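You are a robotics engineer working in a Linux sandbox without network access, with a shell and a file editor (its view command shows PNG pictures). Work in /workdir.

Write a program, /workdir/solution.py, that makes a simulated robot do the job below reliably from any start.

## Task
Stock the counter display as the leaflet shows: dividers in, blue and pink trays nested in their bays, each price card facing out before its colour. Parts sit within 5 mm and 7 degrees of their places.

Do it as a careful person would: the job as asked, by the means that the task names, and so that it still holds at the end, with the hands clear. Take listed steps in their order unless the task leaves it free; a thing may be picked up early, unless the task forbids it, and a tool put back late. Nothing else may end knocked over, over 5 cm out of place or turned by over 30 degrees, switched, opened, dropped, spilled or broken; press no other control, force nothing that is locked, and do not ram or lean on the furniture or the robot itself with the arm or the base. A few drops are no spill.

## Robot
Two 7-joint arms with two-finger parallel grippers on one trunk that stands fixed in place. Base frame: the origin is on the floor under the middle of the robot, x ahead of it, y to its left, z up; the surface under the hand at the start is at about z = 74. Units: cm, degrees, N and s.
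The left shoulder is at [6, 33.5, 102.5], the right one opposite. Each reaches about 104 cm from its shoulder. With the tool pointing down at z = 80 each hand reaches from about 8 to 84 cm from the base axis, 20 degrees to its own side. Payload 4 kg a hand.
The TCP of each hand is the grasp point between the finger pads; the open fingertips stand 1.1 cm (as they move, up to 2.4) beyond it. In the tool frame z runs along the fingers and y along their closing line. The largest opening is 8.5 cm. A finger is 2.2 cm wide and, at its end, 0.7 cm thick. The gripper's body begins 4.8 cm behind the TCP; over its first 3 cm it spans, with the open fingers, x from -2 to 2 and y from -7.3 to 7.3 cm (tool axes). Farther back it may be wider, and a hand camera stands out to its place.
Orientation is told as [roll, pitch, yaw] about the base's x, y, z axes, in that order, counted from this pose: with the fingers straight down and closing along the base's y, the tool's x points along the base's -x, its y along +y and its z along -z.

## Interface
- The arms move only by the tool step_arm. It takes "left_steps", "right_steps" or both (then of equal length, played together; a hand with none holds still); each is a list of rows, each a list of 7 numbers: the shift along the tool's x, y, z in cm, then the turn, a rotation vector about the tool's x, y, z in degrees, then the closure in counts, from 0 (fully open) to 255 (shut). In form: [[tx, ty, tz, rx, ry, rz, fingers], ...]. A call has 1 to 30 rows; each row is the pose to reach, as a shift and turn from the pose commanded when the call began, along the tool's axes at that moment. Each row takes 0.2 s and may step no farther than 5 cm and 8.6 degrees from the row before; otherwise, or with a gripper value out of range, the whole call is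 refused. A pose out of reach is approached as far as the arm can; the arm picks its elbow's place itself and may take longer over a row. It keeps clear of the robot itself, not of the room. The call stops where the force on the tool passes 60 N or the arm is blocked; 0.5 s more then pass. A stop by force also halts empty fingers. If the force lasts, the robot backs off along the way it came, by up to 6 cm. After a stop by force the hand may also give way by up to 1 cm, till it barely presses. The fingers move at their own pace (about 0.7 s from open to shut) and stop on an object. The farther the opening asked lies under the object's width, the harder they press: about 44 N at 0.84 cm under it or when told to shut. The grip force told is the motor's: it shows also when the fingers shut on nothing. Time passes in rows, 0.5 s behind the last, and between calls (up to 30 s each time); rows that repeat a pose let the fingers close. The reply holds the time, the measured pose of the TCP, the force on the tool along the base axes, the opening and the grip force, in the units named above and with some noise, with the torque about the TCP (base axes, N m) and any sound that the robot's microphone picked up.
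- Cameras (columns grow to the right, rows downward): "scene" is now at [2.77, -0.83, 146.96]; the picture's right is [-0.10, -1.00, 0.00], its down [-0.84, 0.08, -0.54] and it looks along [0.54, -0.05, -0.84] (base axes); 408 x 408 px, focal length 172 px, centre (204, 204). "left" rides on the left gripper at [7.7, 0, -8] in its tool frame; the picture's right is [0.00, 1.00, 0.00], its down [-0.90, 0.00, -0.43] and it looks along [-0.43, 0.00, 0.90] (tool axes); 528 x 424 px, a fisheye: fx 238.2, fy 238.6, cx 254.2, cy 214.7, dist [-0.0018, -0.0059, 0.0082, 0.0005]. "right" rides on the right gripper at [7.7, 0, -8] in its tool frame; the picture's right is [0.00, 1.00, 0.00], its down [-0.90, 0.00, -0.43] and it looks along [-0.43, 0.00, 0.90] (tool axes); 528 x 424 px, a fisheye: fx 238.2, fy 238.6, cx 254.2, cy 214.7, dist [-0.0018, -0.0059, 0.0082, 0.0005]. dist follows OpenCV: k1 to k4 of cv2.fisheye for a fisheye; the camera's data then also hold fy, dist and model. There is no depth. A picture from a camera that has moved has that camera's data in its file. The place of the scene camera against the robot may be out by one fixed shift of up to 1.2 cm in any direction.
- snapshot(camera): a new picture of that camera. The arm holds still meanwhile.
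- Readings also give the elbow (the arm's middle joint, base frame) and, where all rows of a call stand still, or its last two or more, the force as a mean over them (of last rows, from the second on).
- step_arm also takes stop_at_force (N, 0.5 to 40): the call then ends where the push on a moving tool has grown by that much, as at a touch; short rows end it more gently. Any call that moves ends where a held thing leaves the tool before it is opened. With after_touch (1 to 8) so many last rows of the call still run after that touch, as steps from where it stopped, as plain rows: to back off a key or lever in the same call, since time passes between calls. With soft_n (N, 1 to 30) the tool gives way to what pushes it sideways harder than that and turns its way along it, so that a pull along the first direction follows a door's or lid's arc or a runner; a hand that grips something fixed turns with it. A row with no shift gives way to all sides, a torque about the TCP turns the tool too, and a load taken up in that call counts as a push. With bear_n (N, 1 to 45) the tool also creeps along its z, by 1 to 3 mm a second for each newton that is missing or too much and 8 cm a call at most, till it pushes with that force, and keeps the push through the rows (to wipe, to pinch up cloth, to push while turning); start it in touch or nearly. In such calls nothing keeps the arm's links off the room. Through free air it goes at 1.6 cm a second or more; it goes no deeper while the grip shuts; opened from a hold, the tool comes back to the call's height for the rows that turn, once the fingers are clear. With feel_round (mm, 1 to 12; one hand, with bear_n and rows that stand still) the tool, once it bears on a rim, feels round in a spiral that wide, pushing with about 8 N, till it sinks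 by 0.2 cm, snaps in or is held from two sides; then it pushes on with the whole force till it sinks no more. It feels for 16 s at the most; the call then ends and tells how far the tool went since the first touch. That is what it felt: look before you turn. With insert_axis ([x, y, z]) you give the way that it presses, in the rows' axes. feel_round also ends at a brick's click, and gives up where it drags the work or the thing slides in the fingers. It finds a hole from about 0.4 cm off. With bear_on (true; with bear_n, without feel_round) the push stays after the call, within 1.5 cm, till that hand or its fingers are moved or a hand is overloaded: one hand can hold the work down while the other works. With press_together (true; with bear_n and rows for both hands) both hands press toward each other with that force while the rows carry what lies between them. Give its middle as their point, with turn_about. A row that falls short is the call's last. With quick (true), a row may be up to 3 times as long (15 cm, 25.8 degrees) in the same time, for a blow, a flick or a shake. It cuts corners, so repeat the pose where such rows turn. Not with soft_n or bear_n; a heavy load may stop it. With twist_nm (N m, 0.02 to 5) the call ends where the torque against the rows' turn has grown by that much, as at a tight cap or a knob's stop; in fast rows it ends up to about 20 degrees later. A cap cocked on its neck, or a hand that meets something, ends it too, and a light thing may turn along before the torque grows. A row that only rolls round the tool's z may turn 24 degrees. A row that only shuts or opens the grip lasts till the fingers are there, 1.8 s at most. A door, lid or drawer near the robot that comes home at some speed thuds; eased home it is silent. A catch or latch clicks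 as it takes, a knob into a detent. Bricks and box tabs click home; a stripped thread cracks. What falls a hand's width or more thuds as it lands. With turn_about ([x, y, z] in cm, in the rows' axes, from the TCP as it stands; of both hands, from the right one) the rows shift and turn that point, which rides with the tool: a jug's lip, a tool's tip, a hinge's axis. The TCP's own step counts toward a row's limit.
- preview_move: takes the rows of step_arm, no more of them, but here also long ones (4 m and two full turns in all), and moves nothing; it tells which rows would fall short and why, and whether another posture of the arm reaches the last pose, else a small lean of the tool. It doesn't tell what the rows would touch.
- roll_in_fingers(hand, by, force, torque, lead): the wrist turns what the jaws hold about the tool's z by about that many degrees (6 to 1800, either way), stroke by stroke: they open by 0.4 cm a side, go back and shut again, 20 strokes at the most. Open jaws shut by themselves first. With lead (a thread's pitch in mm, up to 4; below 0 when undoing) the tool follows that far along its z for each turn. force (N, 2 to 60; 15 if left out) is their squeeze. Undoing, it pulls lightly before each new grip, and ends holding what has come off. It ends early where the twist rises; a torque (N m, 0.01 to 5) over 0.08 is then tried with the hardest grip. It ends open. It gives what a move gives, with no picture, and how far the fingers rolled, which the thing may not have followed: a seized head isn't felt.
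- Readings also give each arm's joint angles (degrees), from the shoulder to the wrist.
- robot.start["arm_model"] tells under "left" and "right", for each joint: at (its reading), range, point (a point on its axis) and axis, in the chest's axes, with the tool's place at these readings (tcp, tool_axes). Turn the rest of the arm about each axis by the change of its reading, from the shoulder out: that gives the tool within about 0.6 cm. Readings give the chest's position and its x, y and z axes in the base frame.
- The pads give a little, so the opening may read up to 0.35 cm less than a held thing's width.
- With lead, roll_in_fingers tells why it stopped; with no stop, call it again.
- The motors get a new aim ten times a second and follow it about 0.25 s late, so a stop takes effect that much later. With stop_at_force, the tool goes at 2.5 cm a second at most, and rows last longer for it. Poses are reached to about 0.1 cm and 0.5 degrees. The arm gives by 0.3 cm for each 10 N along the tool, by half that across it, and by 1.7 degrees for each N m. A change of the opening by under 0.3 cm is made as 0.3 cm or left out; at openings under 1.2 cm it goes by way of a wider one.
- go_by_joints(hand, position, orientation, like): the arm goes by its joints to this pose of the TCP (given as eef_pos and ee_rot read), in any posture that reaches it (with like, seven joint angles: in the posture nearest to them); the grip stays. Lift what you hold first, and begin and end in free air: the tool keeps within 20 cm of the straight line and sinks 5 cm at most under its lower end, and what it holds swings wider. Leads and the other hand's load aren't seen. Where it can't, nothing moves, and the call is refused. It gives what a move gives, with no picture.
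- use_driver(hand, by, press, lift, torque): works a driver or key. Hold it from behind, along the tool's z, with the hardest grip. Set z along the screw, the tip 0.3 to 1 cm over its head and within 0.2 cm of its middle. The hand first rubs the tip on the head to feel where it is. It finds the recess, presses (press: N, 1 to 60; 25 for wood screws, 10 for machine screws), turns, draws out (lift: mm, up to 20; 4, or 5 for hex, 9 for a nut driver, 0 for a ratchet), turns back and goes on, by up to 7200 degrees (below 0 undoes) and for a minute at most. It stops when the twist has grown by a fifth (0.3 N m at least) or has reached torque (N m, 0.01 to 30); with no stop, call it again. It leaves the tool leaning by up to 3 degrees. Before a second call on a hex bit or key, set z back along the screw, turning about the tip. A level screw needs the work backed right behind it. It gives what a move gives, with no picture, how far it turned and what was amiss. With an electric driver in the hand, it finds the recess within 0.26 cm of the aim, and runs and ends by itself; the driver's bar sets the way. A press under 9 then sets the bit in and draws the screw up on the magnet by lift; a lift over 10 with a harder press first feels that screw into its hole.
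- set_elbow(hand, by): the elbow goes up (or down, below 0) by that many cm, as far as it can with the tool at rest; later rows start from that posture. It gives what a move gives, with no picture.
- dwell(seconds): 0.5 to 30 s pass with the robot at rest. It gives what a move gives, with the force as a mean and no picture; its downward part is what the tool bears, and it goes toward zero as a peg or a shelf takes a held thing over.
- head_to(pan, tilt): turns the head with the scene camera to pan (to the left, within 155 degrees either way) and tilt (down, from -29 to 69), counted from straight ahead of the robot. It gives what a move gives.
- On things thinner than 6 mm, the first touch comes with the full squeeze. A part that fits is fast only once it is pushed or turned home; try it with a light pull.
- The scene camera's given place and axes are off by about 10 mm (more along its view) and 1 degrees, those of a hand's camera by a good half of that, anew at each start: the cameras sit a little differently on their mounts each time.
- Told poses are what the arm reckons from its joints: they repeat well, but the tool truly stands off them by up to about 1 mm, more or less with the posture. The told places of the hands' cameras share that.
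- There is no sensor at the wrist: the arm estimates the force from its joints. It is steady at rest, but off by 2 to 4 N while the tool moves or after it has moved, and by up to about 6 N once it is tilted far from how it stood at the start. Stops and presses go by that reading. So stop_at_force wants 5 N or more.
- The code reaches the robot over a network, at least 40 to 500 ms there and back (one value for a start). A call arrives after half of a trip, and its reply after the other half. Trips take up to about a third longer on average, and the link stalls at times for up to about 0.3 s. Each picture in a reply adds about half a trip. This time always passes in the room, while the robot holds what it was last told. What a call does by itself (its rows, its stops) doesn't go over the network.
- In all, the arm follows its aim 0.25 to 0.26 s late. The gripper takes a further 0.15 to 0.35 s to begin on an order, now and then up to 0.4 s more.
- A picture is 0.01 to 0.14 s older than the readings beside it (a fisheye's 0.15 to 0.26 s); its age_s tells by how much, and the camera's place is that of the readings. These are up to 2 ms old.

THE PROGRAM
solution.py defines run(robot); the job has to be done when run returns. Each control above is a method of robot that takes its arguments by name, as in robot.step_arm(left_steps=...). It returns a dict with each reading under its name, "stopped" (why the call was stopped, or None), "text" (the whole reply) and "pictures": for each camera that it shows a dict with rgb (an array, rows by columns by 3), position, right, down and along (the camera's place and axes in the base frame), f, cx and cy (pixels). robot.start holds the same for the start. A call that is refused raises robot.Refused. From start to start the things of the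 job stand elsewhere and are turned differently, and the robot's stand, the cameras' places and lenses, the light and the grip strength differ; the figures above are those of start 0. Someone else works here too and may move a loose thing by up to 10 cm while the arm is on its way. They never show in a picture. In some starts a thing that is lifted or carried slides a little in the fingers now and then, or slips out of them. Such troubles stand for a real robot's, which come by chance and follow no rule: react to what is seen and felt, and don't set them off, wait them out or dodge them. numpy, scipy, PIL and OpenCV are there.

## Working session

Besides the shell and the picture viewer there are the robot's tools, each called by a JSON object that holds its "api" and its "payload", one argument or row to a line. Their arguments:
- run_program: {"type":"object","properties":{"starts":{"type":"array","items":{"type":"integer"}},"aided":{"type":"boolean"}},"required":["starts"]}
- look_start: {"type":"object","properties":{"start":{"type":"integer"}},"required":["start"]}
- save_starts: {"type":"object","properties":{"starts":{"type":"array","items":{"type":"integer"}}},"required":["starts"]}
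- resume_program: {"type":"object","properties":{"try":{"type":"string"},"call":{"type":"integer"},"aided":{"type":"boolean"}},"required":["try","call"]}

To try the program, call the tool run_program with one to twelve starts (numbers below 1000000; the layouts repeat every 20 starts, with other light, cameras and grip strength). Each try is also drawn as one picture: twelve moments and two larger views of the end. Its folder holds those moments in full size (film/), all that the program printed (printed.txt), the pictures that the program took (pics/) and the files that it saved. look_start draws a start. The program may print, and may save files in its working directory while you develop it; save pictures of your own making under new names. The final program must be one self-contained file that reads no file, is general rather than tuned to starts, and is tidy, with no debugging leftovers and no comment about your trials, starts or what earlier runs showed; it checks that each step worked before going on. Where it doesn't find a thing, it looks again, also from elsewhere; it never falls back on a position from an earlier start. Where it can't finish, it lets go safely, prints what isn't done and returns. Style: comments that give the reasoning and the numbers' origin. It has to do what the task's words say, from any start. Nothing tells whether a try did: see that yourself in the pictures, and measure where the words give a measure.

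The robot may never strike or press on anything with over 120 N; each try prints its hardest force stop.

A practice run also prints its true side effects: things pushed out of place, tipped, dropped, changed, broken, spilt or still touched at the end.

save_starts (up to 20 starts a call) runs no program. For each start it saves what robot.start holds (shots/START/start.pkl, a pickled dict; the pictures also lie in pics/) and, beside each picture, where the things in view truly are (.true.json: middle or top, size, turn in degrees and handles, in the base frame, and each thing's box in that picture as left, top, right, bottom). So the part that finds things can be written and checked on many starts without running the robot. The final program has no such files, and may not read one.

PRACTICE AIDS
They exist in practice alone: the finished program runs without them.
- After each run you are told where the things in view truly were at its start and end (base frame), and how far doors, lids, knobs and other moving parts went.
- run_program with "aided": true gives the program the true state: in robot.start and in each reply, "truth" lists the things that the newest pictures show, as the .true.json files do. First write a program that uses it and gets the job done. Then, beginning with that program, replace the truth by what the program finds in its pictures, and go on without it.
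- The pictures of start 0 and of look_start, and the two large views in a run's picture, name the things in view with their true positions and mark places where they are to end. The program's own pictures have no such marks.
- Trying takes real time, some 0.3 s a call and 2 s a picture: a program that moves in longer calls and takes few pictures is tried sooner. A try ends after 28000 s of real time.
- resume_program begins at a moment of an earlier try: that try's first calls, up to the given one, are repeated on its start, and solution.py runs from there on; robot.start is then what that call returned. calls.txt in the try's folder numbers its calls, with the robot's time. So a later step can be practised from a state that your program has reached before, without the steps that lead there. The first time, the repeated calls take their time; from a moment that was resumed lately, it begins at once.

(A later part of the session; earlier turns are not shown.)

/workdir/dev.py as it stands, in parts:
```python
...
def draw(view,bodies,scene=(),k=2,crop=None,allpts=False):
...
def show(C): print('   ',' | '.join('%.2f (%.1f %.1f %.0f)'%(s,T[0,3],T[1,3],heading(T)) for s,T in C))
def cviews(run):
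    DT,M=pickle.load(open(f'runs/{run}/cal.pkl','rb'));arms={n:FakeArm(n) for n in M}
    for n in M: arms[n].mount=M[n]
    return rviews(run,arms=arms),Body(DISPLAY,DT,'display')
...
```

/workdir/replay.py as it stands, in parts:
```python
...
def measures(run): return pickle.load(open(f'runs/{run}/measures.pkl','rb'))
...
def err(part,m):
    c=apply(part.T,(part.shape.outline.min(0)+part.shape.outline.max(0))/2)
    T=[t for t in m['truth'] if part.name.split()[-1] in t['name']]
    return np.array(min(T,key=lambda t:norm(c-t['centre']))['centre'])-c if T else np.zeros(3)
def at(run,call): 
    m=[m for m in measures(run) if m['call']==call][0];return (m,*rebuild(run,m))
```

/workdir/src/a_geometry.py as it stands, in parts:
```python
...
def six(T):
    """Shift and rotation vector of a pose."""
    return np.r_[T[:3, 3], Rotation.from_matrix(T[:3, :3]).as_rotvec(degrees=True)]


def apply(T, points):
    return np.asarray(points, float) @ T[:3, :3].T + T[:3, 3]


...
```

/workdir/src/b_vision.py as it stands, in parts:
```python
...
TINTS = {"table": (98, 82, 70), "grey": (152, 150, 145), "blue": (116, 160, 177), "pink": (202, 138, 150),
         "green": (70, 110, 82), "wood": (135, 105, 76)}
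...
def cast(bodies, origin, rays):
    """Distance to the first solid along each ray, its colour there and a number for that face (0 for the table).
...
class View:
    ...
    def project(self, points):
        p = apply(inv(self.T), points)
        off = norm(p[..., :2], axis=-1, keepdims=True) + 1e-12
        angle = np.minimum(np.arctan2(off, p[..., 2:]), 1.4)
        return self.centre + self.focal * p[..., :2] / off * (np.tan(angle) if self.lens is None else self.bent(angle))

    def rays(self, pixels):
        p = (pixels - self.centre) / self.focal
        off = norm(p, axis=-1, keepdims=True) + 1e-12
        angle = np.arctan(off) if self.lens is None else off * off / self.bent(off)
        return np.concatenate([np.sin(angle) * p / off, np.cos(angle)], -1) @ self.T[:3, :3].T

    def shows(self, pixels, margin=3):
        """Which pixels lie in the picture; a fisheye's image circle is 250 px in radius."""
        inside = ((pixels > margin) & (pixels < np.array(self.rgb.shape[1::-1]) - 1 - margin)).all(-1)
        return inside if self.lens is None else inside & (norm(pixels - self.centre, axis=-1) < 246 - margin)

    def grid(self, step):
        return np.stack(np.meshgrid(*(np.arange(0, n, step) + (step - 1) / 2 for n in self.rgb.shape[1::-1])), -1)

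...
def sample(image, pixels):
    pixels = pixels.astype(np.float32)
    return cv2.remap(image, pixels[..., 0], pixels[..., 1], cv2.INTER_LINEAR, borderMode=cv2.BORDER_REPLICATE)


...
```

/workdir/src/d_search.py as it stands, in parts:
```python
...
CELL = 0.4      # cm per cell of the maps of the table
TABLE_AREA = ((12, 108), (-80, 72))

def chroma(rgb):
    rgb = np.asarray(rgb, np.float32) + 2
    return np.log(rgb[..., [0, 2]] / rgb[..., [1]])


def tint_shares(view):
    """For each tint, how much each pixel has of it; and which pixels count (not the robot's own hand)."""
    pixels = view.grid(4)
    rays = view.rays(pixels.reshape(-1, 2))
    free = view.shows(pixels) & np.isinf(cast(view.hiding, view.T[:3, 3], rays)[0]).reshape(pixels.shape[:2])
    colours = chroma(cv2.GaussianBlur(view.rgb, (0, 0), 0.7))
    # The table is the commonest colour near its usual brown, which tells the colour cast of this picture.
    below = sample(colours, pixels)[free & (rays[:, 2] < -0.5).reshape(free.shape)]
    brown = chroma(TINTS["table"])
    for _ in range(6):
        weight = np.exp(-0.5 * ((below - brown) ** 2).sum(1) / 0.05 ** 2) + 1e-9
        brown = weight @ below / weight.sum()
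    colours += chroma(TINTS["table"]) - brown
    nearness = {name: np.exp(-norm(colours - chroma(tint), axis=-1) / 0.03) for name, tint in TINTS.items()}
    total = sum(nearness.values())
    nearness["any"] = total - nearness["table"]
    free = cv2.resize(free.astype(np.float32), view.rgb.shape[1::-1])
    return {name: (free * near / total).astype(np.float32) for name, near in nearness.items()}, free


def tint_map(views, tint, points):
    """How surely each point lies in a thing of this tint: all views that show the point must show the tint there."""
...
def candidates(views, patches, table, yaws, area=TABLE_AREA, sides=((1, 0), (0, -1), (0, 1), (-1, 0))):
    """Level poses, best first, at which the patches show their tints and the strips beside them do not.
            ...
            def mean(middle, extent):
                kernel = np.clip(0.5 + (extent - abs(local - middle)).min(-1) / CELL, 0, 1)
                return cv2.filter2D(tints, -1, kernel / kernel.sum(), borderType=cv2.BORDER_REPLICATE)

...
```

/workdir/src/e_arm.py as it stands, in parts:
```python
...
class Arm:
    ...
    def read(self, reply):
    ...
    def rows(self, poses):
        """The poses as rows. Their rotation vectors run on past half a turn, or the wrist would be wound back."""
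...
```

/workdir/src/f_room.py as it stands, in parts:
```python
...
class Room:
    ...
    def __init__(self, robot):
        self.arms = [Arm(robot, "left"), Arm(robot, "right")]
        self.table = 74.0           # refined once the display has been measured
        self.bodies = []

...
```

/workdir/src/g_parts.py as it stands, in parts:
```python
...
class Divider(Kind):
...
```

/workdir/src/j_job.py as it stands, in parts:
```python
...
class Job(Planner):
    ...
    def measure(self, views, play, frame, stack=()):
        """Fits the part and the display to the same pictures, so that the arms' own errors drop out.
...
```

View /workdir/v/a.png

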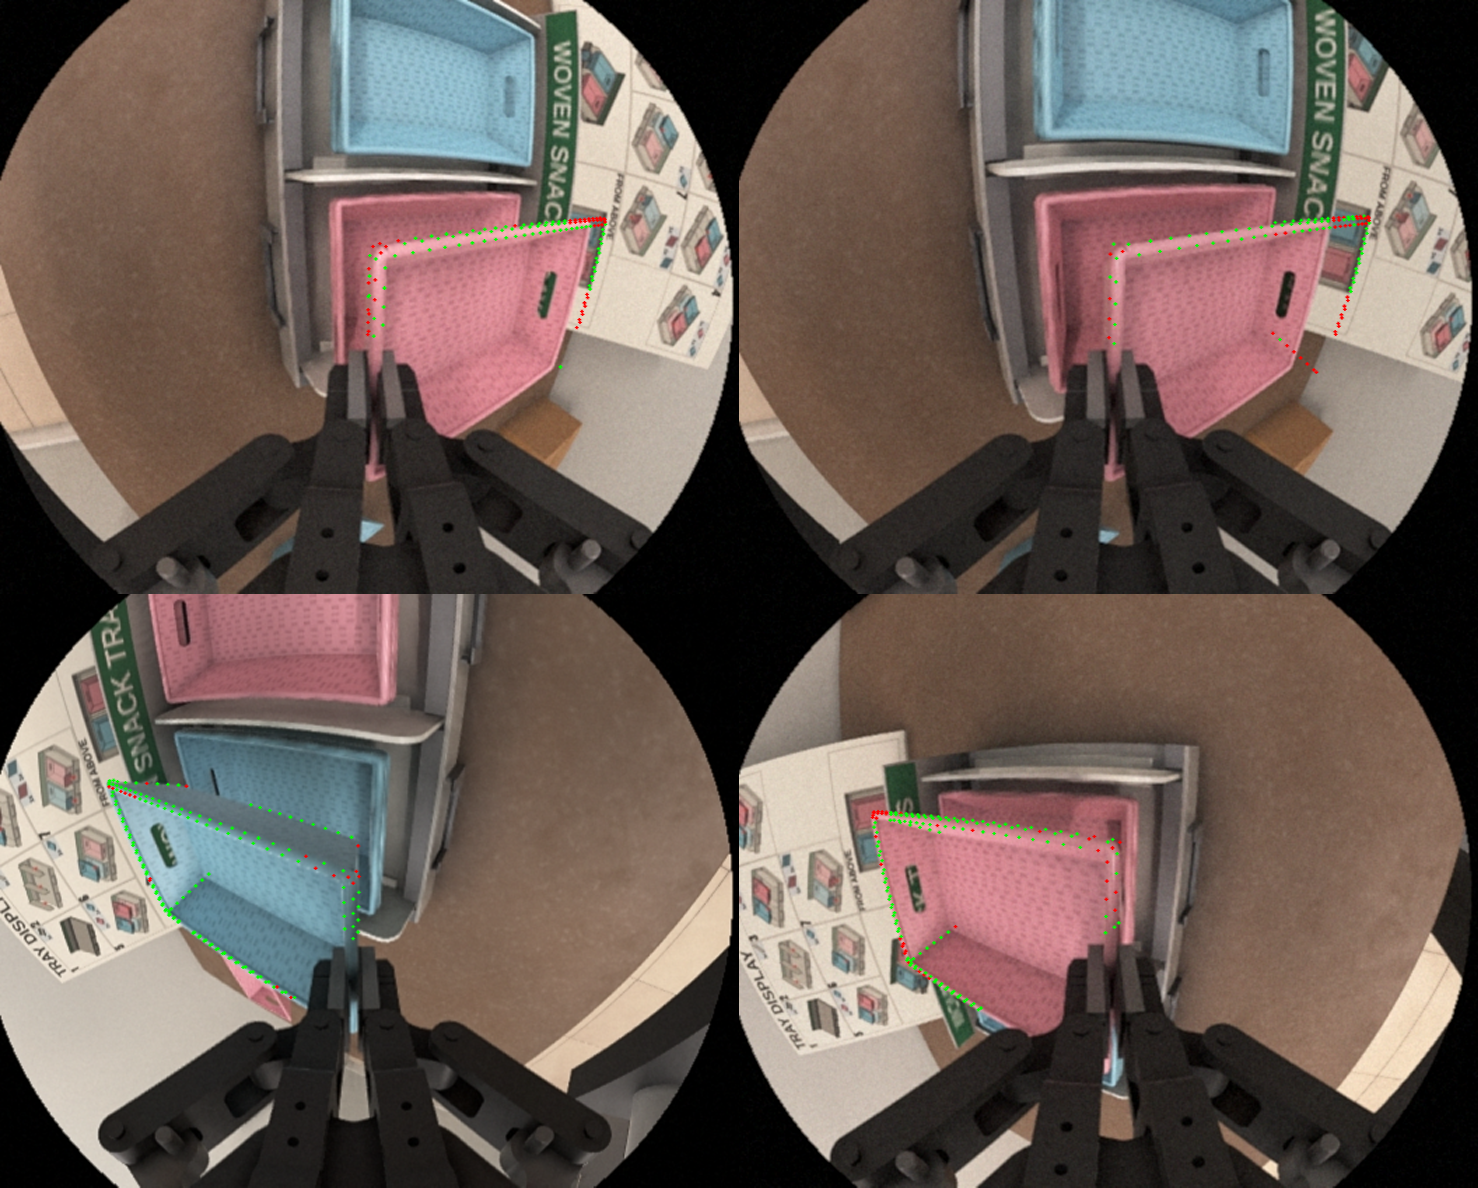

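```bash
cd /workdir && grep -n -E "refit|overview|calibrate" runs/015_start10/log.txt | head -60 | sed 's/  */ /g' | cut -c1-130; cat > t27.py <<'E'
from replay import *
ims=[]
for run,call in (('015_start10',551),('015_start10',588),('015_start4',392),('015_start4',458)):
    m,job,V,st=at(run,call);job.measure(V,m['play'],m['frame'],st);print(err(job.part,m),len(V))
    ims.append(np.vstack([draw(v,[job.part],job.bodies,k=4,crop=(apply(job.part.T,(0,0,2.3)),170)) for v in V]))
cv2.imwrite('v/a.png',np.hstack(ims))
E
python3 t27.py
```

```text
1: 0 0 overview ((30, 16, 90), (55, 42, 35), (62, 30, 160), (32, 45, 180))
10: 28 45 calibrate True display[57.95 -1.97 74.02 -0. -0. -0.14] [array([-0.55, -0.27, -0.01, -0.43, 0.43, 0.15]), array([ 0.49, 
19: 66 112 calibrate True display[57.96 -2. 74.05 -0.01 -0.01 -0.14] [array([-0.59, -0.09, 0.05, -0.11, 0.45, 0.19]), array([ 0.4 
20: 66 112 refit divider[100. 15.2 74.05 0. 0. 111. ] 8 share 0.00 true-est [-56. -14.1 -0.05] yaw -87.0 tilt 0
21: 66 112 refit divider[ 86. 71.6 74.05 -0. 0. 126. ] 8 share 0.00 true-est [-42. -70.5 -0.05] yaw -87.0 tilt 0
22: 66 112 refit divider[88.52 5.81 74.05 0. 0. 3.53] 8 share 0.12 true-est [-44.52 -4.71 -0.05] yaw -87.0 tilt 0
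23: 66 112 refit divider[ 95.2 13.2 74.05 0. 0. 135. ] 8 share 0.00 true-est [-51.2 -12.1 -0.05] yaw -87.0 tilt 0
24: 66 112 refit divider[ 87.18 8.38 74.06 0. -0. 140.46] 8 share 0.18 true-est [-43.18 -7.28 -0.06] yaw -87.0 tilt 0
25: 66 112 refit divider[ 89.57 68.48 74.05 -0.02 -0.01 179.91] 8 share 0.46 true-est [-45.57 -67.38 -0.05] yaw -87.0 tilt 0
26: 66 112 refit divider[97.6 18. 74.05 0. 0. 93. ] 8 share 0.00 true-est [-53.6 -16.9 -0.05] yaw -87.0 tilt 0
27: 66 112 refit blue tray[ 65.01 -24.73 74.1 -0.19 -0.15 -0.66] 8 share 0.95 true-est [ 0.2 0.03 -0.05] yaw -90.0 tilt 0
28: 66 112 refit blue tray[ 68.59 22.02 74.11 -0.17 -0.12 177.37] 8 share 0.81 true-est [ 0.01 0.29 -0.06] yaw -93.0 tilt 0
29: 66 112 refit blue tray[ 48.21 -47.85 74.05 -0.06 0.12 37.05] 8 share 0.97 true-est [ 0.08 -0.05 -0. ] yaw -53.0 tilt 0
30: 66 112 refit blue tray[40.66 44.9 74.06 0.11 0.07 12.27] 8 share 0.97 true-est [-0.16 -0. -0.01] yaw -78.0 tilt 0
31: 66 112 refit pink tray[ 45.64 -30.73 74.08 0.11 0.04 173.92] 8 share 0.93 true-est [ 0.16 -0.07 -0.03] yaw -96.0 tilt 0
32: 66 112 refit pink tray[49.24 23.99 74.07 0.15 0.1 3.16] 8 share 0.86 true-est [-0.05 0.22 -0.02] yaw -87.0 tilt 0
33: 66 112 refit pink tray[ 61.5 41.78 74.07 -0.05 -0.11 145.89] 8 share 0.99 true-est [-0.1 0.13 -0.02] yaw 56.0 tilt 0
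36: 77 144 refit blue card[ 55.42 -46.1 74.85 -0.17 0.36 50.71] 3 share 0.15 true-est [ 6.27 4.49 -0.05] yaw -94.0 tilt 0
38: 77 144 refit blue card[ 66.82 -41.61 74.85 0. -0.14 -3.42] 3 share 0.40 true-est [-0.21 -0.29 -0.05] yaw -94.0 tilt 0
40: 77 144 refit pink card[ 61.62 -41.54 74.87 -0.03 -0.52 -3.64] 3 share 0.77 true-est [ 0.1 -0.07 -0.07] yaw -94.0 tilt 0
42: 77 144 refit block[ 59.06 -41.35 74.05 0. 0. -3.93] 3 share 0.45 true-est [ 5.04 -0.35 -0.05] yaw -94.0 tilt 0
43: 77 144 refit block[ 64.06 -41.68 74.05 -0. -0. -3.75] 3 share 0.78 true-est [ 0.04 -0.02 -0.05] yaw -94.0 tilt 0
44: 77 144 refit pink card[ 61.59 -41.54 74.88 -0.05 0. -3.62] 3 share 0.85 true-est [ 0.11 -0.07 -0.08] yaw -94.0 tilt 0
45: 77 144 overview ((45, 10, 200), (68, 18, 120), (45, 55, 90), (28, 32, 40))
48:102 182 refit divider[91.61 19.59 74.05 0. -0. 47.97] 8 share 0.00 true-est [-47.61 -18.49 -0.05] yaw -87.0 tilt 0
49:102 182 refit divider[ 93.2 10.8 74.05 0. 0. 162. ] 8 share 0.00 true-est [-49.2 -9.7 -0.05] yaw -87.0 tilt 0
50:102 182 refit divider[80.96 14.06 74.05 -0. 0. 88.61] 8 share 0.30 true-est [-36.96 -12.96 -0.05] yaw -87.0 tilt 0
51:102 182 refit divider[ 88.25 12.27 74.05 0. -0. 174.34] 8 share 0.18 true-est [-44.25 -11.17 -0.05] yaw -87.0 tilt 0
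52:102 182 refit divider[84.8 17.96 74.05 -0. -0. 53.15] 8 share 0.16 true-est [-40.8 -16.86 -0.05] yaw -87.0 tilt 0
53:102 182 refit divider[ 86.73 8.99 74.05 0. 0. 137. ] 8 share 0.26 true-est [-42.73 -7.89 -0.05] yaw -87.0 tilt 0
54:110 202 refit block[ 59.11 -41.27 74.05 0. 0. -3.67] 2 share 0.45 true-est [ 4.99 -0.43 -0.05] yaw -94.0 tilt 0
55:110 202 refit block[ 64.14 -41.61 74.05 0. 0. -3.74] 2 share 0.83 true-est [-0.04 -0.09 -0.05] yaw -94.0 tilt 0
56:110 202 refit pink card[ 61.73 -41.56 74.88 -0.05 -1.23 -3.83] 2 share 0.91 true-est [ 0.02 -0.05 -0.08] yaw -94.0 tilt 0
57:110 202 overview ((30, 16, 90), (55, 42, 35), (62, 30, 160), (32, 45, 180))
60:135 244 refit divider[85.71 -4.6 74.05 0. 0. 39.7 ] 8 share 0.19 true-est [-41.71 5.7 -0.05] yaw -87.0 tilt 0
61:135 244 refit divider[ 89.02 13.8 74.05 0. 0. 164.04] 8 share 0.24 true-est [-45.02 -12.7 -0.05] yaw -87.0 tilt 0
62:135 244 refit divider[100.3 14.62 74.05 -0. 0. 113.98] 8 share 0.04 true-est [-56.3 -13.52 -0.05] yaw -87.0 tilt 0
63:135 244 refit divider[ 86.89 15.61 74.05 -0. -0.01 139.01] 8 share 0.18 true-est [-42.89 -14.5 -0.05] yaw -87.0 tilt 0
64:135 244 refit divider[81.13 -2.39 74.04 0. 0.01 79.52] 8 share 0.29 true-est [-37.13 3.49 -0.04] yaw -87.0 tilt 0
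65:135 244 refit divider[95.54 14.85 74.05 -0. 0. 48.25] 8 share 0.18 true-est [-51.54 -13.75 -0.05] yaw -87.0 tilt 0
68:148 273 refit blue card[ 55.8 -47. 74.85 -0.16 0.33 53.71] 3 share 0.15 true-est [ 5.89 5.39 -0.05] yaw -94.0 tilt 0
70:148 273 refit blue card[ 66.36 -41.78 74.85 4.48 -0.2 176.11] 3 share 0.63 true-est [ 0.12 -0.11 -0.05] yaw -94.0 tilt 0
72:148 273 refit blue card[ 66.47 -41.81 74.85 0.1 1.45 -3.89] 3 share 0.49 true-est [ 0.07 -0.08 -0.05] yaw -94.0 tilt 0
73:148 273 refit block[ 64.06 -41.69 74.06 0. -0. -3.84] 3 share 0.78 true-est [ 0.04 -0.01 -0.06] yaw -94.0 tilt 0
74:148 273 refit block[ 69.09 -42.07 74.05 0. -0. -4.07] 3 share 0.46 true-est [-4.99 0.37 -0.05] yaw -94.0 tilt 0
75:148 273 refit blue card[ 66.52 -41.82 74.86 0.12 0.81 -3.87] 3 share 0.81 true-est [ 0.05 -0.07 -0.06] yaw -94.0 tilt 0
76:148 273 refit pink card[ 61.64 -41.52 74.88 -0.03 -0.65 -3.71] 3 share 0.74 true-est [ 0.09 -0.08 -0.08] yaw -94.0 tilt 0
78:155 285 refit divider[ 89.57 68.46 74.05 -0.02 -0.01 179.99] 1 share 0.02 true-est [-45.57 -67.36 -0.05] yaw -87.0 tilt 0
88:168 311 refit divider[43.89 1.44 74.05 0.01 0.02 92.83] 3 share 0.90 true-est [ 0.11 -0.34 -0.05] yaw -87.0 tilt 0
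89:168 311 refit divider[39. 0.97 74.05 0.04 0.05 91.52] 3 share 0.95 true-est [ 0.19 -0.17 -0.05] yaw -88.0 tilt 0
90:168 311 refit divider[ 84.04 14.57 74.06 0. -0. 115.95] 3 share 0.36 true-est [-40.04 -13.47 -0.06] yaw -87.0 tilt 0
91:168 311 refit divider[42.34 68.97 74.05 0. -0. -0.1 ] 3 share 0.22 true-est [ 1.66 -67.87 -0.05] yaw -87.0 tilt 0
92:168 311 refit divider[ 42.91 5.98 74.05 -0. 0. 104.65] 3 share 0.45 true-est [ 1.09 -4.88 -0.05] yaw -87.0 tilt 0
94:175 326 refit divider[39.11 0.79 74.05 -0.03 -0.03 91.58] 1 share 1.00 true-est [ 0.09 0.01 -0.05] yaw -88.0 tilt 0
108:205 379 refit divider[43.94 1.02 74.05 0.02 0.03 93.2 ] 1 share 0.94 true-est [ 0.05 0.08 -0.05] yaw -87.0 tilt 0
120:234 433 refit divider[ 42.9 5.98 74.05 -0. 0. 104.74] 1 share 0.02 true-est [-10.4 -9.58 -0.05] yaw -77.0 tilt 0
128:246 458 refit divider[ 32.45 -3.65 74.05 0.03 0.04 102.7 ] 3 share 0.94 true-est [ 0.04 0.05 -0.05] yaw -77.0 tilt 0
130:253 473 refit divider[ 32.37 -3.68 74.06 -0.02 -0.03 102.59] 1 share 0.99 true-est [ 0.13 0.08 -0.06] yaw -77.0 tilt 0
148:288 548 refit blue tray[40.66 44.98 74.08 0.02 0.06 12.21] 1 share 0.90 true-est [-0.16 -0.08 -0.03] yaw -78.0 tilt 0
160:310 589 refit pink tray[ 45.64 -30.81 74.09 0.17 -0.04 174. ] 1 share 0.98 true-est [ 0.15 0.01 -0.04] yaw -96.0 tilt 0
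[-0.068  0.071 -0.112] 2
[ 0.168  0.093 -0.131] 2
[-0.058  0.037 -0.239] 2
[-0.093 -0.019 -0.14 ] 2
```

View /workdir/v/a.png

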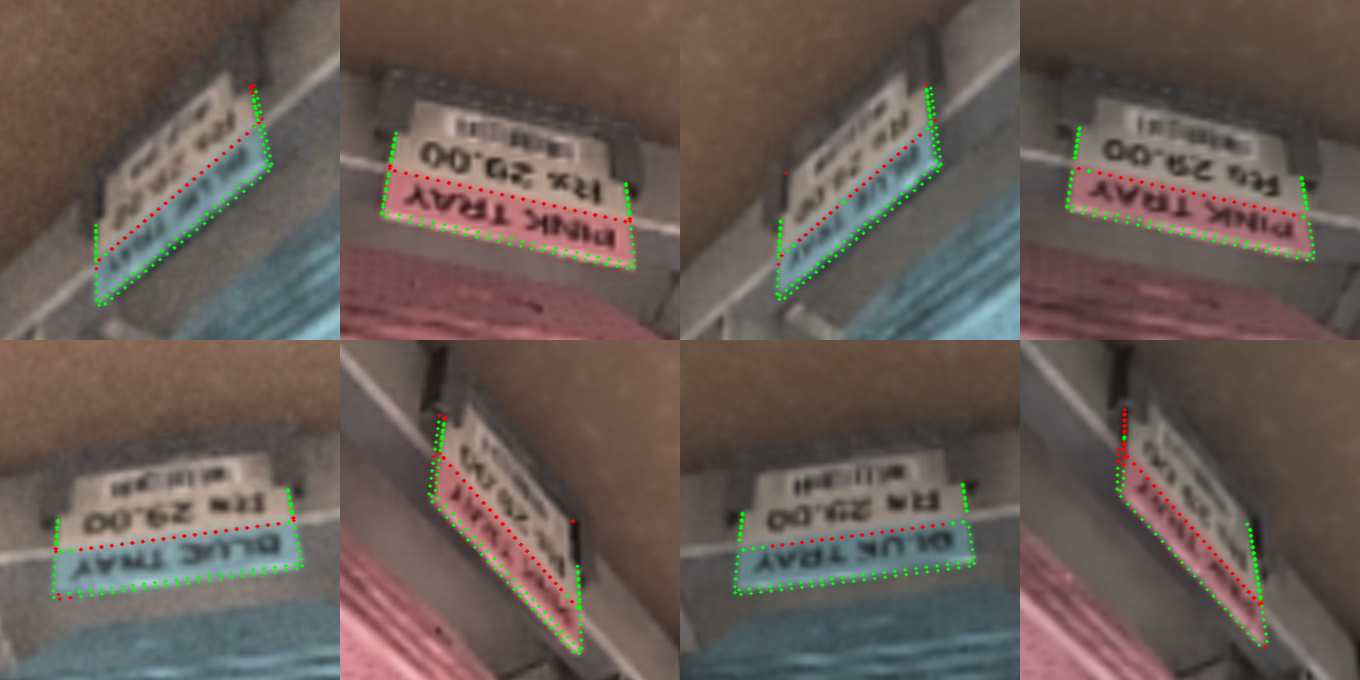

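```bash
cd /workdir && cat > t28.py <<'E'
from replay import *
run='015_start10';V,D=cviews(run);V=V[:18]
k=Divider();show(candidates(V,k.patches,74.05,k.yaws)[:25])
xs,ys=(np.arange(*s,CELL) for s in TABLE_AREA);ims=[]
for t,h in (('grey',4.7),('grey',.2),('any',4.7),('any',.2)):
    m=tint_map(V,t,np.stack(np.meshgrid(xs,ys,74+h,indexing='ij'),-1)[:,:,0]);ims.append(cv2.resize((m[::-1,::-1]*255).astype('u1'),None,fx=1.4,fy=1.4))
top=np.vstack([np.hstack(ims[:2]),np.hstack(ims[2:])]);top=cv2.cvtColor(top,cv2.COLOR_GRAY2BGR)
b=np.hstack([V[0].rgb,V[4].rgb])[...,::-1].astype('u1');b=cv2.resize(b,(top.shape[1],424))
cv2.imwrite('v/a.png',np.vstack([top,b]))
print([ (b[0],six(b[2])) for b in measures(run)[0]['bodies'] if b[0] in('leaflet','carton')])
E
python3 t28.py
```

```text
    0.18 (64.8 -77.6 141) | 0.17 (100.4 14.4 114) | 0.14 (88.0 6.4 3) | 0.14 (88.0 71.6 147) | 0.14 (86.0 71.6 126) | 0.13 (98.0 18.4 90) | 0.13 (96.4 14.0 60) | 0.13 (82.8 13.2 75) | 0.12 (94.0 6.4 171) | 0.12 (66.4 -45.2 87) | 0.12 (66.8 -37.6 87) | 0.12 (92.8 16.0 135) | 0.11 (86.4 8.8 141) | 0.11 (86.0 18.8 45) | 0.10 (87.2 14.8 144) | 0.10 (104.4 28.0 36) | 0.10 (105.6 30.0 21) | 0.09 (24.8 60.4 108) | 0.08 (34.0 39.6 102) | 0.08 (69.2 69.2 174) | 0.08 (23.6 53.6 117)
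[('leaflet', array([84.795,  0.796, 74.056,  0.   ,  0.   , -1.282])), ('carton', array([ 90.361, -49.2  ,  74.051,   0.   ,   0.   ,   8.   ]))]
```

View /workdir/v/a.png

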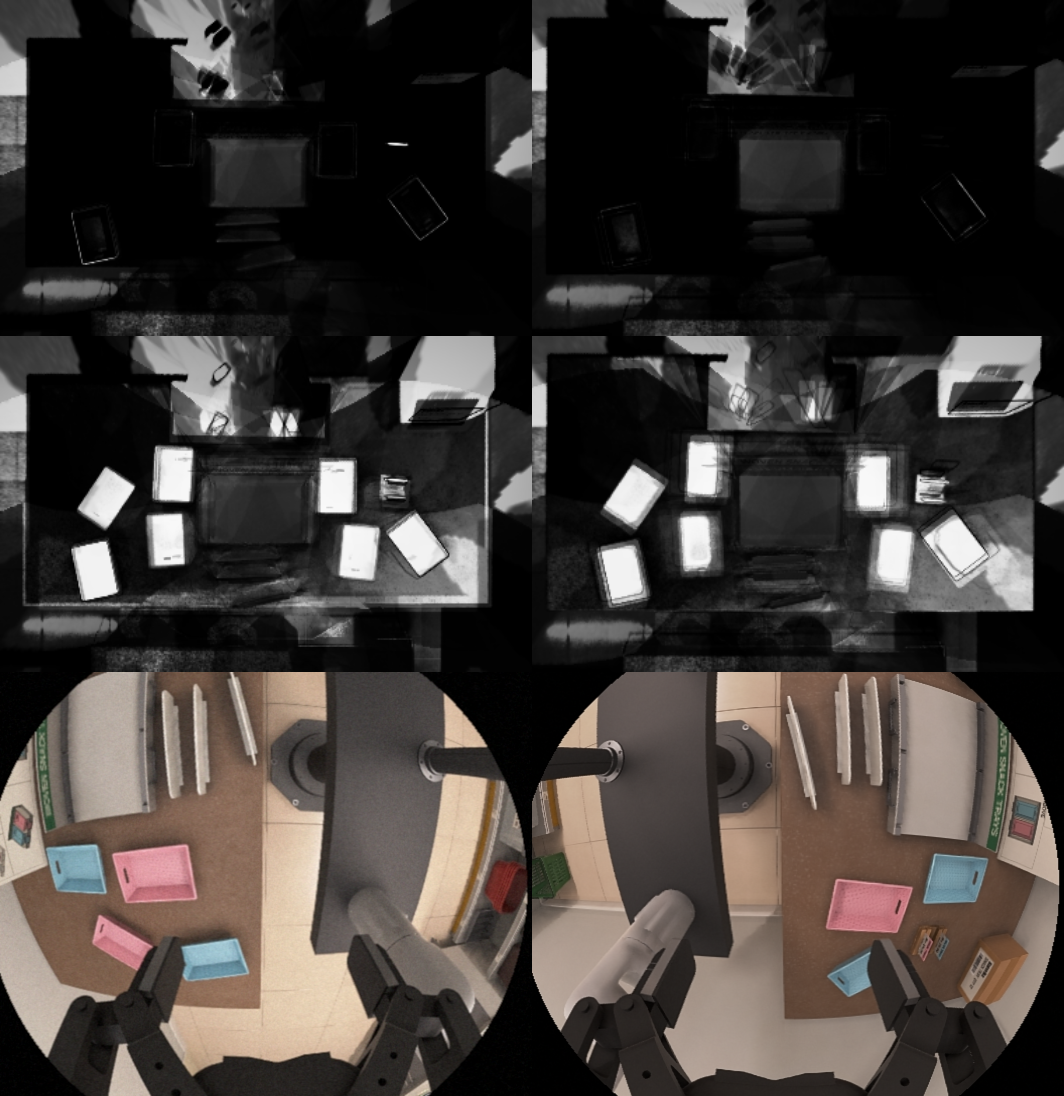

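```bash
cd /workdir && cat > ed.py <<'E'
def sub(f,a,b):
    f='/workdir/'+f;s=open(f).read(); assert s.count(a)==1,(f,s.count(a),a); open(f,'w').write(s.replace(a,b))
def between(f,a,b,new):
    "replaces from the start of a up to (not including) b"
    f='/workdir/'+f;s=open(f).read(); assert s.count(a)==1,(f,s.count(a),a);i=s.index(a);j=s.index(b,i+1) if b else len(s);open(f,'w').write(s[:i]+new+s[j:])
E
python3 - <<'E'
from ed import *
between('src/d_search.py','def tint_shares','    colours += chroma','''def tint_shares(view):
    """For each tint, how much each pixel has of it; and which pixels count (not the robot's own hand)."""
    pixels = view.grid(4)
    hidden = np.isfinite(cast(view.hiding, view.T[:3, 3], view.rays(pixels.reshape(-1, 2)))[0])
    free = cv2.resize((view.shows(pixels) & ~hidden.reshape(pixels.shape[:2])).astype(np.float32), view.rgb.shape[1::-1])
    colours = chroma(cv2.GaussianBlur(view.rgb, (0, 0), 0.7))
    # Most of the table is bare, so its commonest colour tells the colour cast of this picture.
    spots = view.project(np.stack(np.meshgrid(np.arange(36, 80), np.arange(-60, 60), TABLE), -1)[:, :, 0])
    bare = np.vstack([chroma(TINTS["table"]), sample(colours, spots)[view.shows(spots) & (sample(free, spots) > 0.9)]])
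    brown = np.median(bare, axis=0)
    for _ in range(6):
        weight = np.exp(-0.5 * ((bare - brown) ** 2).sum(1) / 0.05 ** 2) + 1e-9
        brown = weight @ bare / weight.sum()
''')
sub('src/d_search.py','''    free = cv2.resize(free.astype(np.float32), view.rgb.shape[1::-1])
''','')
sub('src/d_search.py','''TABLE_AREA = ''','''TABLE = 74.0    # its nominal height
TABLE_AREA = ''')
sub('src/f_room.py','self.table = 74.0           #','self.table = TABLE          #')
E
cat > t29.py <<'E'
from replay import *
import sys
for run in sys.argv[1:]:
    V,D=cviews(run);V=V[:18]
    for v in V: v.tints=tint_shares(v)
    k=Divider();C=candidates(V,k.patches,D.T[2,3],k.yaws,((D.T[0,3]-29,D.T[0,3]+22),(D.T[1,3]-64,D.T[1,3]+64)))
    print(run,end='');show(C[:6])
E
python3 t29.py $(cd runs; ls -d 01[0245]_*)
```

```text
010_start1    0.29 (35.8 8.8 72) | 0.15 (43.4 -18.8 102) | 0.10 (33.0 -54.4 87)
010_start2    0.09 (55.8 19.8 177) | 0.08 (26.2 49.4 90)
010_start3    0.11 (19.8 27.0 87) | 0.11 (27.4 -61.0 99) | 0.10 (19.8 30.6 87) | 0.10 (27.8 -63.0 99) | 0.09 (69.8 -18.6 165) | 0.09 (19.8 35.4 93)
010_start4    0.09 (79.9 25.7 147) | 0.09 (37.1 0.5 96)
012_start1    0.29 (35.8 8.8 72) | 0.15 (43.4 -18.8 102) | 0.11 (33.0 -54.4 87)
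012_start2    
012_start3    0.11 (27.4 -61.0 99) | 0.10 (27.8 -63.4 99) | 0.10 (19.8 27.4 87) | 0.09 (19.8 31.8 87) | 0.09 (69.8 -18.6 165) | 0.09 (19.8 35.4 93)
012_start4    0.09 (79.9 25.7 147) | 0.09 (37.1 0.5 96)
014_start2    0.09 (55.8 19.8 177) | 0.08 (35.4 40.2 0) | 0.08 (32.2 40.2 0)
014_start4    0.09 (79.9 25.7 147) | 0.09 (37.1 0.5 96)
014_start5    0.12 (72.0 -19.4 90) | 0.08 (74.8 -13.4 165) | 0.08 (72.0 -25.4 84)
014_start6    0.16 (38.3 19.4 90) | 0.11 (43.1 -1.4 96) | 0.09 (84.7 29.8 15) | 0.09 (84.7 26.6 45)
015_start10    0.21 (32.2 -3.2 102) | 0.10 (39.0 0.8 93)
015_start4    0.09 (79.9 25.7 147) | 0.08 (37.1 0.5 96)
```

```bash
cd /workdir && cat > t28.py <<'E'
from replay import *
import sys
xs,ys=(np.arange(*s,CELL) for s in TABLE_AREA);rows=[]
for run in sys.argv[1:]:
    V,D=cviews(run);V=V[:18];ims=[]
    for t,h in (('grey',4.7),('grey',.2),('any',.2)):
        m=tint_map(V,t,np.stack(np.meshgrid(xs,ys,74+h,indexing='ij'),-1)[:,:,0]);ims.append(cv2.resize((m[::-1,::-1]*255).astype('u1'),None,fx=1.2,fy=1.2))
    rows.append(np.hstack(ims))
cv2.imwrite('v/a.png',np.vstack(rows))
E
python3 t28.py 014_start5 012_start2 015_start10
```

```text
(no output)
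```

View /workdir/v/a.png

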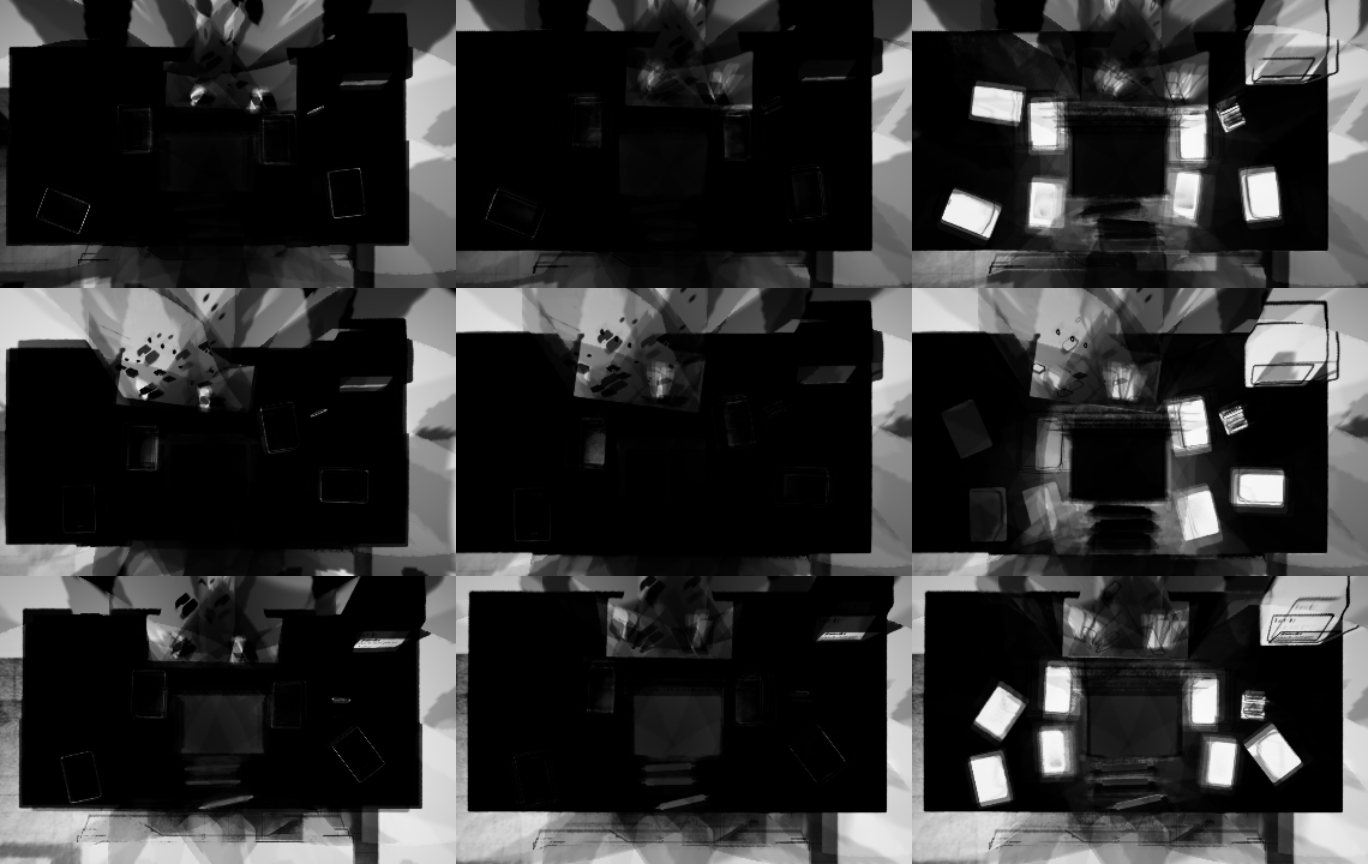

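```bash
cd /workdir && cat > t30.py <<'E'
from replay import *
import sys
for run in sys.argv[1:]:
    V,D=cviews(run);V=V[:18];print(run)
    for view in V:
        pixels = view.grid(4)
        hidden = np.isfinite(cast(view.hiding, view.T[:3, 3], view.rays(pixels.reshape(-1, 2)))[0])
        free = cv2.resize((view.shows(pixels) & ~hidden.reshape(pixels.shape[:2])).astype(np.float32), view.rgb.shape[1::-1])
        img=cv2.GaussianBlur(view.rgb, (0, 0), 0.7);colours = chroma(img)
        P=np.stack(np.meshgrid(np.arange(36, 80), np.arange(-60, 60), TABLE), -1)[:, :, 0];spots = view.project(P)
        ok=view.shows(spots) & (sample(free, spots) > 0.9);bare=sample(colours, spots)[ok];L=sample(img,spots)[ok].mean(1)
        d=view.project(apply(D.T,np.stack(np.meshgrid(np.arange(-7,7),np.arange(-12,12),2.2),-1)[:,:,0]));okd=view.shows(d)&(sample(free,d)>.9)
        print(' ',view.arm.name[0],ok.sum(),'med',np.median(bare,0),'L',np.percentile(L,[10,30,50,70]).round(),'dark half',np.median(bare[L<np.median(L)],0),'deck',np.median(sample(colours,d)[okd],0) if okd.any() else '',np.median(sample(img,d)[okd]).round() if okd.any() else '')
E
python3 t30.py 014_start5 012_start2 2>&1 | sed 's/  */ /g'
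```

```text
014_start5
 l 2625 med [ 0.111 -0.098] L [ 70. 94. 113. 155.] dark half [ 0.233 -0.214] deck [ 0.057 -0.086] 161.0
 l 2601 med [ 0.231 -0.183] L [ 78. 96. 108. 153.] dark half [ 0.238 -0.216] deck [ 0.059 -0.093] 165.0
 l 3561 med [ 0.207 -0.131] L [ 72. 103. 123. 162.] dark half [ 0.215 -0.193] deck [ 0.059 -0.09 ] 182.0
 l 1553 med [ 0.232 -0.194] L [ 77. 96. 102. 148.] dark half [ 0.241 -0.223] deck [ 0.059 -0.085] 177.0
 r 2830 med [ 0.096 -0.08 ] L [ 79. 92. 112. 169.] dark half [ 0.176 -0.191] deck [-0.008 -0.047] 207.0
 r 2718 med [ 0.158 -0.137] L [ 78. 88. 107. 146.] dark half [ 0.17 -0.184] deck [-0.011 -0.037] 211.0
 r 3600 med [ 0.121 -0.107] L [ 76. 86. 106. 158.] dark half [ 0.16 -0.169] deck [-0.005 -0.044] 203.0
 r 1645 med [ 0.155 -0.107] L [ 87. 105. 122. 157.] dark half [ 0.162 -0.169] deck [-0.009 -0.04 ] 224.0
 l 3558 med [ 0.072 -0.095] L [ 69. 83. 108. 149.] dark half [ 0.213 -0.189] deck [ 0.059 -0.092] 161.0
 l 2597 med [ 0.069 -0.111] L [ 62. 80. 100. 138.] dark half [ 0.211 -0.208] deck [ 0.059 -0.096] 147.0
 l 2829 med [ 0.077 -0.101] L [ 62. 81. 105. 144.] dark half [ 0.215 -0.203] deck [ 0.06 -0.094] 152.0
 l 2472 med [ 0.121 -0.115] L [ 63. 89. 105. 141.] dark half [ 0.232 -0.211] deck [ 0.057 -0.088] 155.0
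 l 3144 med [ 0.151 -0.115] L [ 70. 98. 116. 155.] dark half [ 0.23 -0.22] deck [ 0.058 -0.092] 171.0
 r 3547 med [ 0.014 -0.053] L [ 88. 126. 146. 171.] dark half [ 0.132 -0.143] deck [-0.008 -0.044] 219.0
 r 2739 med [ 0.008 -0.07 ] L [ 77. 102. 120. 161.] dark half [ 0.163 -0.17 ] deck [-0.008 -0.05 ] 186.0
 r 2872 med [ 0.119 -0.07 ] L [ 82. 105. 120. 174.] dark half [ 0.154 -0.164] deck [-0.004 -0.05 ] 197.0
 r 2604 med [ 0.008 -0.064] L [ 70. 90. 123. 158.] dark half [ 0.133 -0.141] deck [-0.004 -0.057] 175.0
 r 3414 med [ 0.051 -0.069] L [ 82. 99. 124. 172.] dark half [ 0.164 -0.178] deck [-0.005 -0.057] 196.0
012_start2
 l 2587 med [ 0.151 -0.07 ] L [ 76. 93. 105. 147.] dark half [ 0.161 -0.119] deck [-0.019 0.012] 159.0
 r 2599 med [ 0.079 -0.041] L [ 62. 70. 83. 126.] dark half [ 0.192 -0.155] deck [ 0.005 -0.008] 154.0
 r 2607 med [ 0.167 -0.121] L [61. 68. 75. 95.] dark half [ 0.185 -0.148] deck [ 0.005 -0.006] 161.0
 r 3481 med [ 0.145 -0.093] L [ 67. 77. 88. 115.] dark half [ 0.171 -0.131] deck [0.005 0.001] 179.0
 r 1464 med [ 0.165 -0.109] L [ 64. 75. 84. 107.] dark half [ 0.174 -0.134] deck [ 0.006 -0.007] 155.0
 l 3364 med [-0.01 0.005] L [ 67. 77. 100. 138.] dark half [ 0.142 -0.108] deck [-0.018 0.01 ] 149.0
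 l 2264 med [-0.015 0.005] L [ 63. 76. 110. 141.] dark half [ 0.116 -0.085] deck [-0.017 0.009] 143.0
 l 2488 med [-0.013 0.009] L [ 66. 80. 109. 150.] dark half [ 0.152 -0.111] deck [-0.017 0.012] 155.0
 l 2181 med [-0.006 -0.003] L [ 70. 90. 117. 156.] dark half [ 0.149 -0.102] deck [-0.018 0.013] 164.0
 l 3117 med [-0.003 -0.002] L [ 59. 73. 95. 129.] dark half [ 0.164 -0.126] deck [-0.018 0.012] 142.0
 r 3120 med [ 0.013 -0.011] L [ 59. 86. 103. 125.] dark half [ 0.158 -0.073] deck [ 0.006 -0.007] 161.0
 r 2263 med [ 0.01 -0.013] L [ 63. 81. 105. 141.] dark half [ 0.156 -0.127] deck [ 0.005 -0.007] 149.0
 r 2290 med [ 0.039 -0.014] L [ 74. 86. 105. 151.] dark half [ 0.179 -0.136] deck [ 0.006 -0.006] 165.0
 r 2143 med [ 0.021 -0.035] L [ 66. 76. 96. 144.] dark half [ 0.183 -0.14 ] deck [ 0.006 -0.009] 149.0
 r 3155 med [ 0.021 -0.032] L [ 63. 73. 90. 131.] dark half [ 0.185 -0.148] deck [ 0.006 -0.008] 145.0
 r 1887 med [ 0.175 -0.136] L [62. 71. 80. 98.] dark half [ 0.188 -0.15 ] deck 
 l 3160 med [ 0.139 -0.085] L [ 68. 89. 97. 109.] dark half [ 0.144 -0.101] deck [-0.147 0.135] 134.0
 l 1423 med [ 0.167 -0.132] L [80. 84. 89. 94.] dark half [ 0.174 -0.141] deck 
```

```bash
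cd /workdir && python3 - <<'E'
from ed import *
between('src/d_search.py','    colours = chroma(cv2.Gauss','    for _ in range(6)','''    smooth = cv2.GaussianBlur(view.rgb, (0, 0), 0.7)
    # The bare table is darker than the things on it, so the commonest darker colour tells the picture's colour cast.
    spots = view.project(np.stack(np.meshgrid(np.arange(36, 80), np.arange(-60, 60), TABLE), -1)[:, :, 0])
    seen = np.vstack([TINTS["table"], sample(smooth, spots)[view.shows(spots) & (sample(free, spots) > 0.9)]])
    bare = chroma(seen[seen.sum(1) <= np.median(seen.sum(1))])
    brown = np.median(bare, axis=0)
''')
sub('src/d_search.py','''    colours += chroma(TINTS["table"]) - brown
''','''    colours = chroma(smooth) + chroma(TINTS["table"]) - brown
''')
E
python3 t29.py $(cd runs; ls -d 01[045]_*); python3 t28.py 014_start5 012_start2 015_start10
```

```text
010_start1    0.72 (35.8 8.4 72) | 0.64 (43.4 -18.8 102) | 0.64 (35.0 -18.0 93) | 0.20 (49.4 -5.2 87) | 0.18 (49.4 -18.8 93) | 0.15 (67.0 -19.2 84)
010_start2    0.51 (34.2 2.2 90) | 0.45 (25.4 2.2 90) | 0.45 (29.8 1.4 93) | 0.20 (69.8 11.0 84) | 0.18 (69.8 -5.0 144) | 0.15 (39.0 10.2 87)
010_start3    0.55 (33.0 -19.8 96) | 0.39 (25.8 -17.0 93) | 0.28 (21.8 -14.6 90) | 0.22 (69.8 -27.8 144) | 0.17 (39.4 -24.2 93) | 0.17 (69.8 -8.2 84)
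010_start4    0.66 (37.1 0.1 96) | 0.64 (43.1 -6.3 102) | 0.61 (31.1 -18.3 90) | 0.20 (49.5 5.3 87) | 0.19 (79.9 22.9 45) | 0.18 (49.5 -8.7 93)
014_start2    0.51 (34.2 2.2 90) | 0.45 (25.4 2.2 90) | 0.45 (29.8 1.4 93) | 0.20 (69.8 11.0 84) | 0.18 (69.8 -5.0 144) | 0.15 (39.0 10.2 87)
014_start4    0.65 (37.1 0.1 96) | 0.64 (43.1 -6.3 102) | 0.62 (31.1 -18.3 90) | 0.20 (49.5 5.3 87) | 0.19 (79.9 22.9 45) | 0.18 (49.5 -8.7 93)
014_start5    0.57 (38.8 5.0 96) | 0.47 (33.2 0.6 87) | 0.43 (29.2 0.2 90) | 0.21 (74.8 -22.2 144) | 0.17 (74.8 -3.8 120) | 0.17 (74.8 -7.8 66)
014_start6    0.64 (43.1 -1.4 96) | 0.60 (38.3 18.6 93) | 0.60 (49.5 3.4 96) | 0.18 (40.7 8.2 120) | 0.18 (72.3 -3.8 87) | 0.17 (54.3 -3.8 93)
015_start10    0.65 (32.6 -3.6 102) | 0.61 (39.4 0.8 93) | 0.54 (44.2 1.2 93) | 0.17 (49.4 -9.2 93) | 0.16 (49.4 4.8 87) | 0.16 (67.0 5.2 96)
015_start4    0.65 (37.1 0.1 96) | 0.63 (43.1 -6.3 102) | 0.62 (31.1 -18.3 90) | 0.20 (49.5 5.3 87) | 0.19 (79.9 22.9 45) | 0.18 (49.5 -9.1 93)
```

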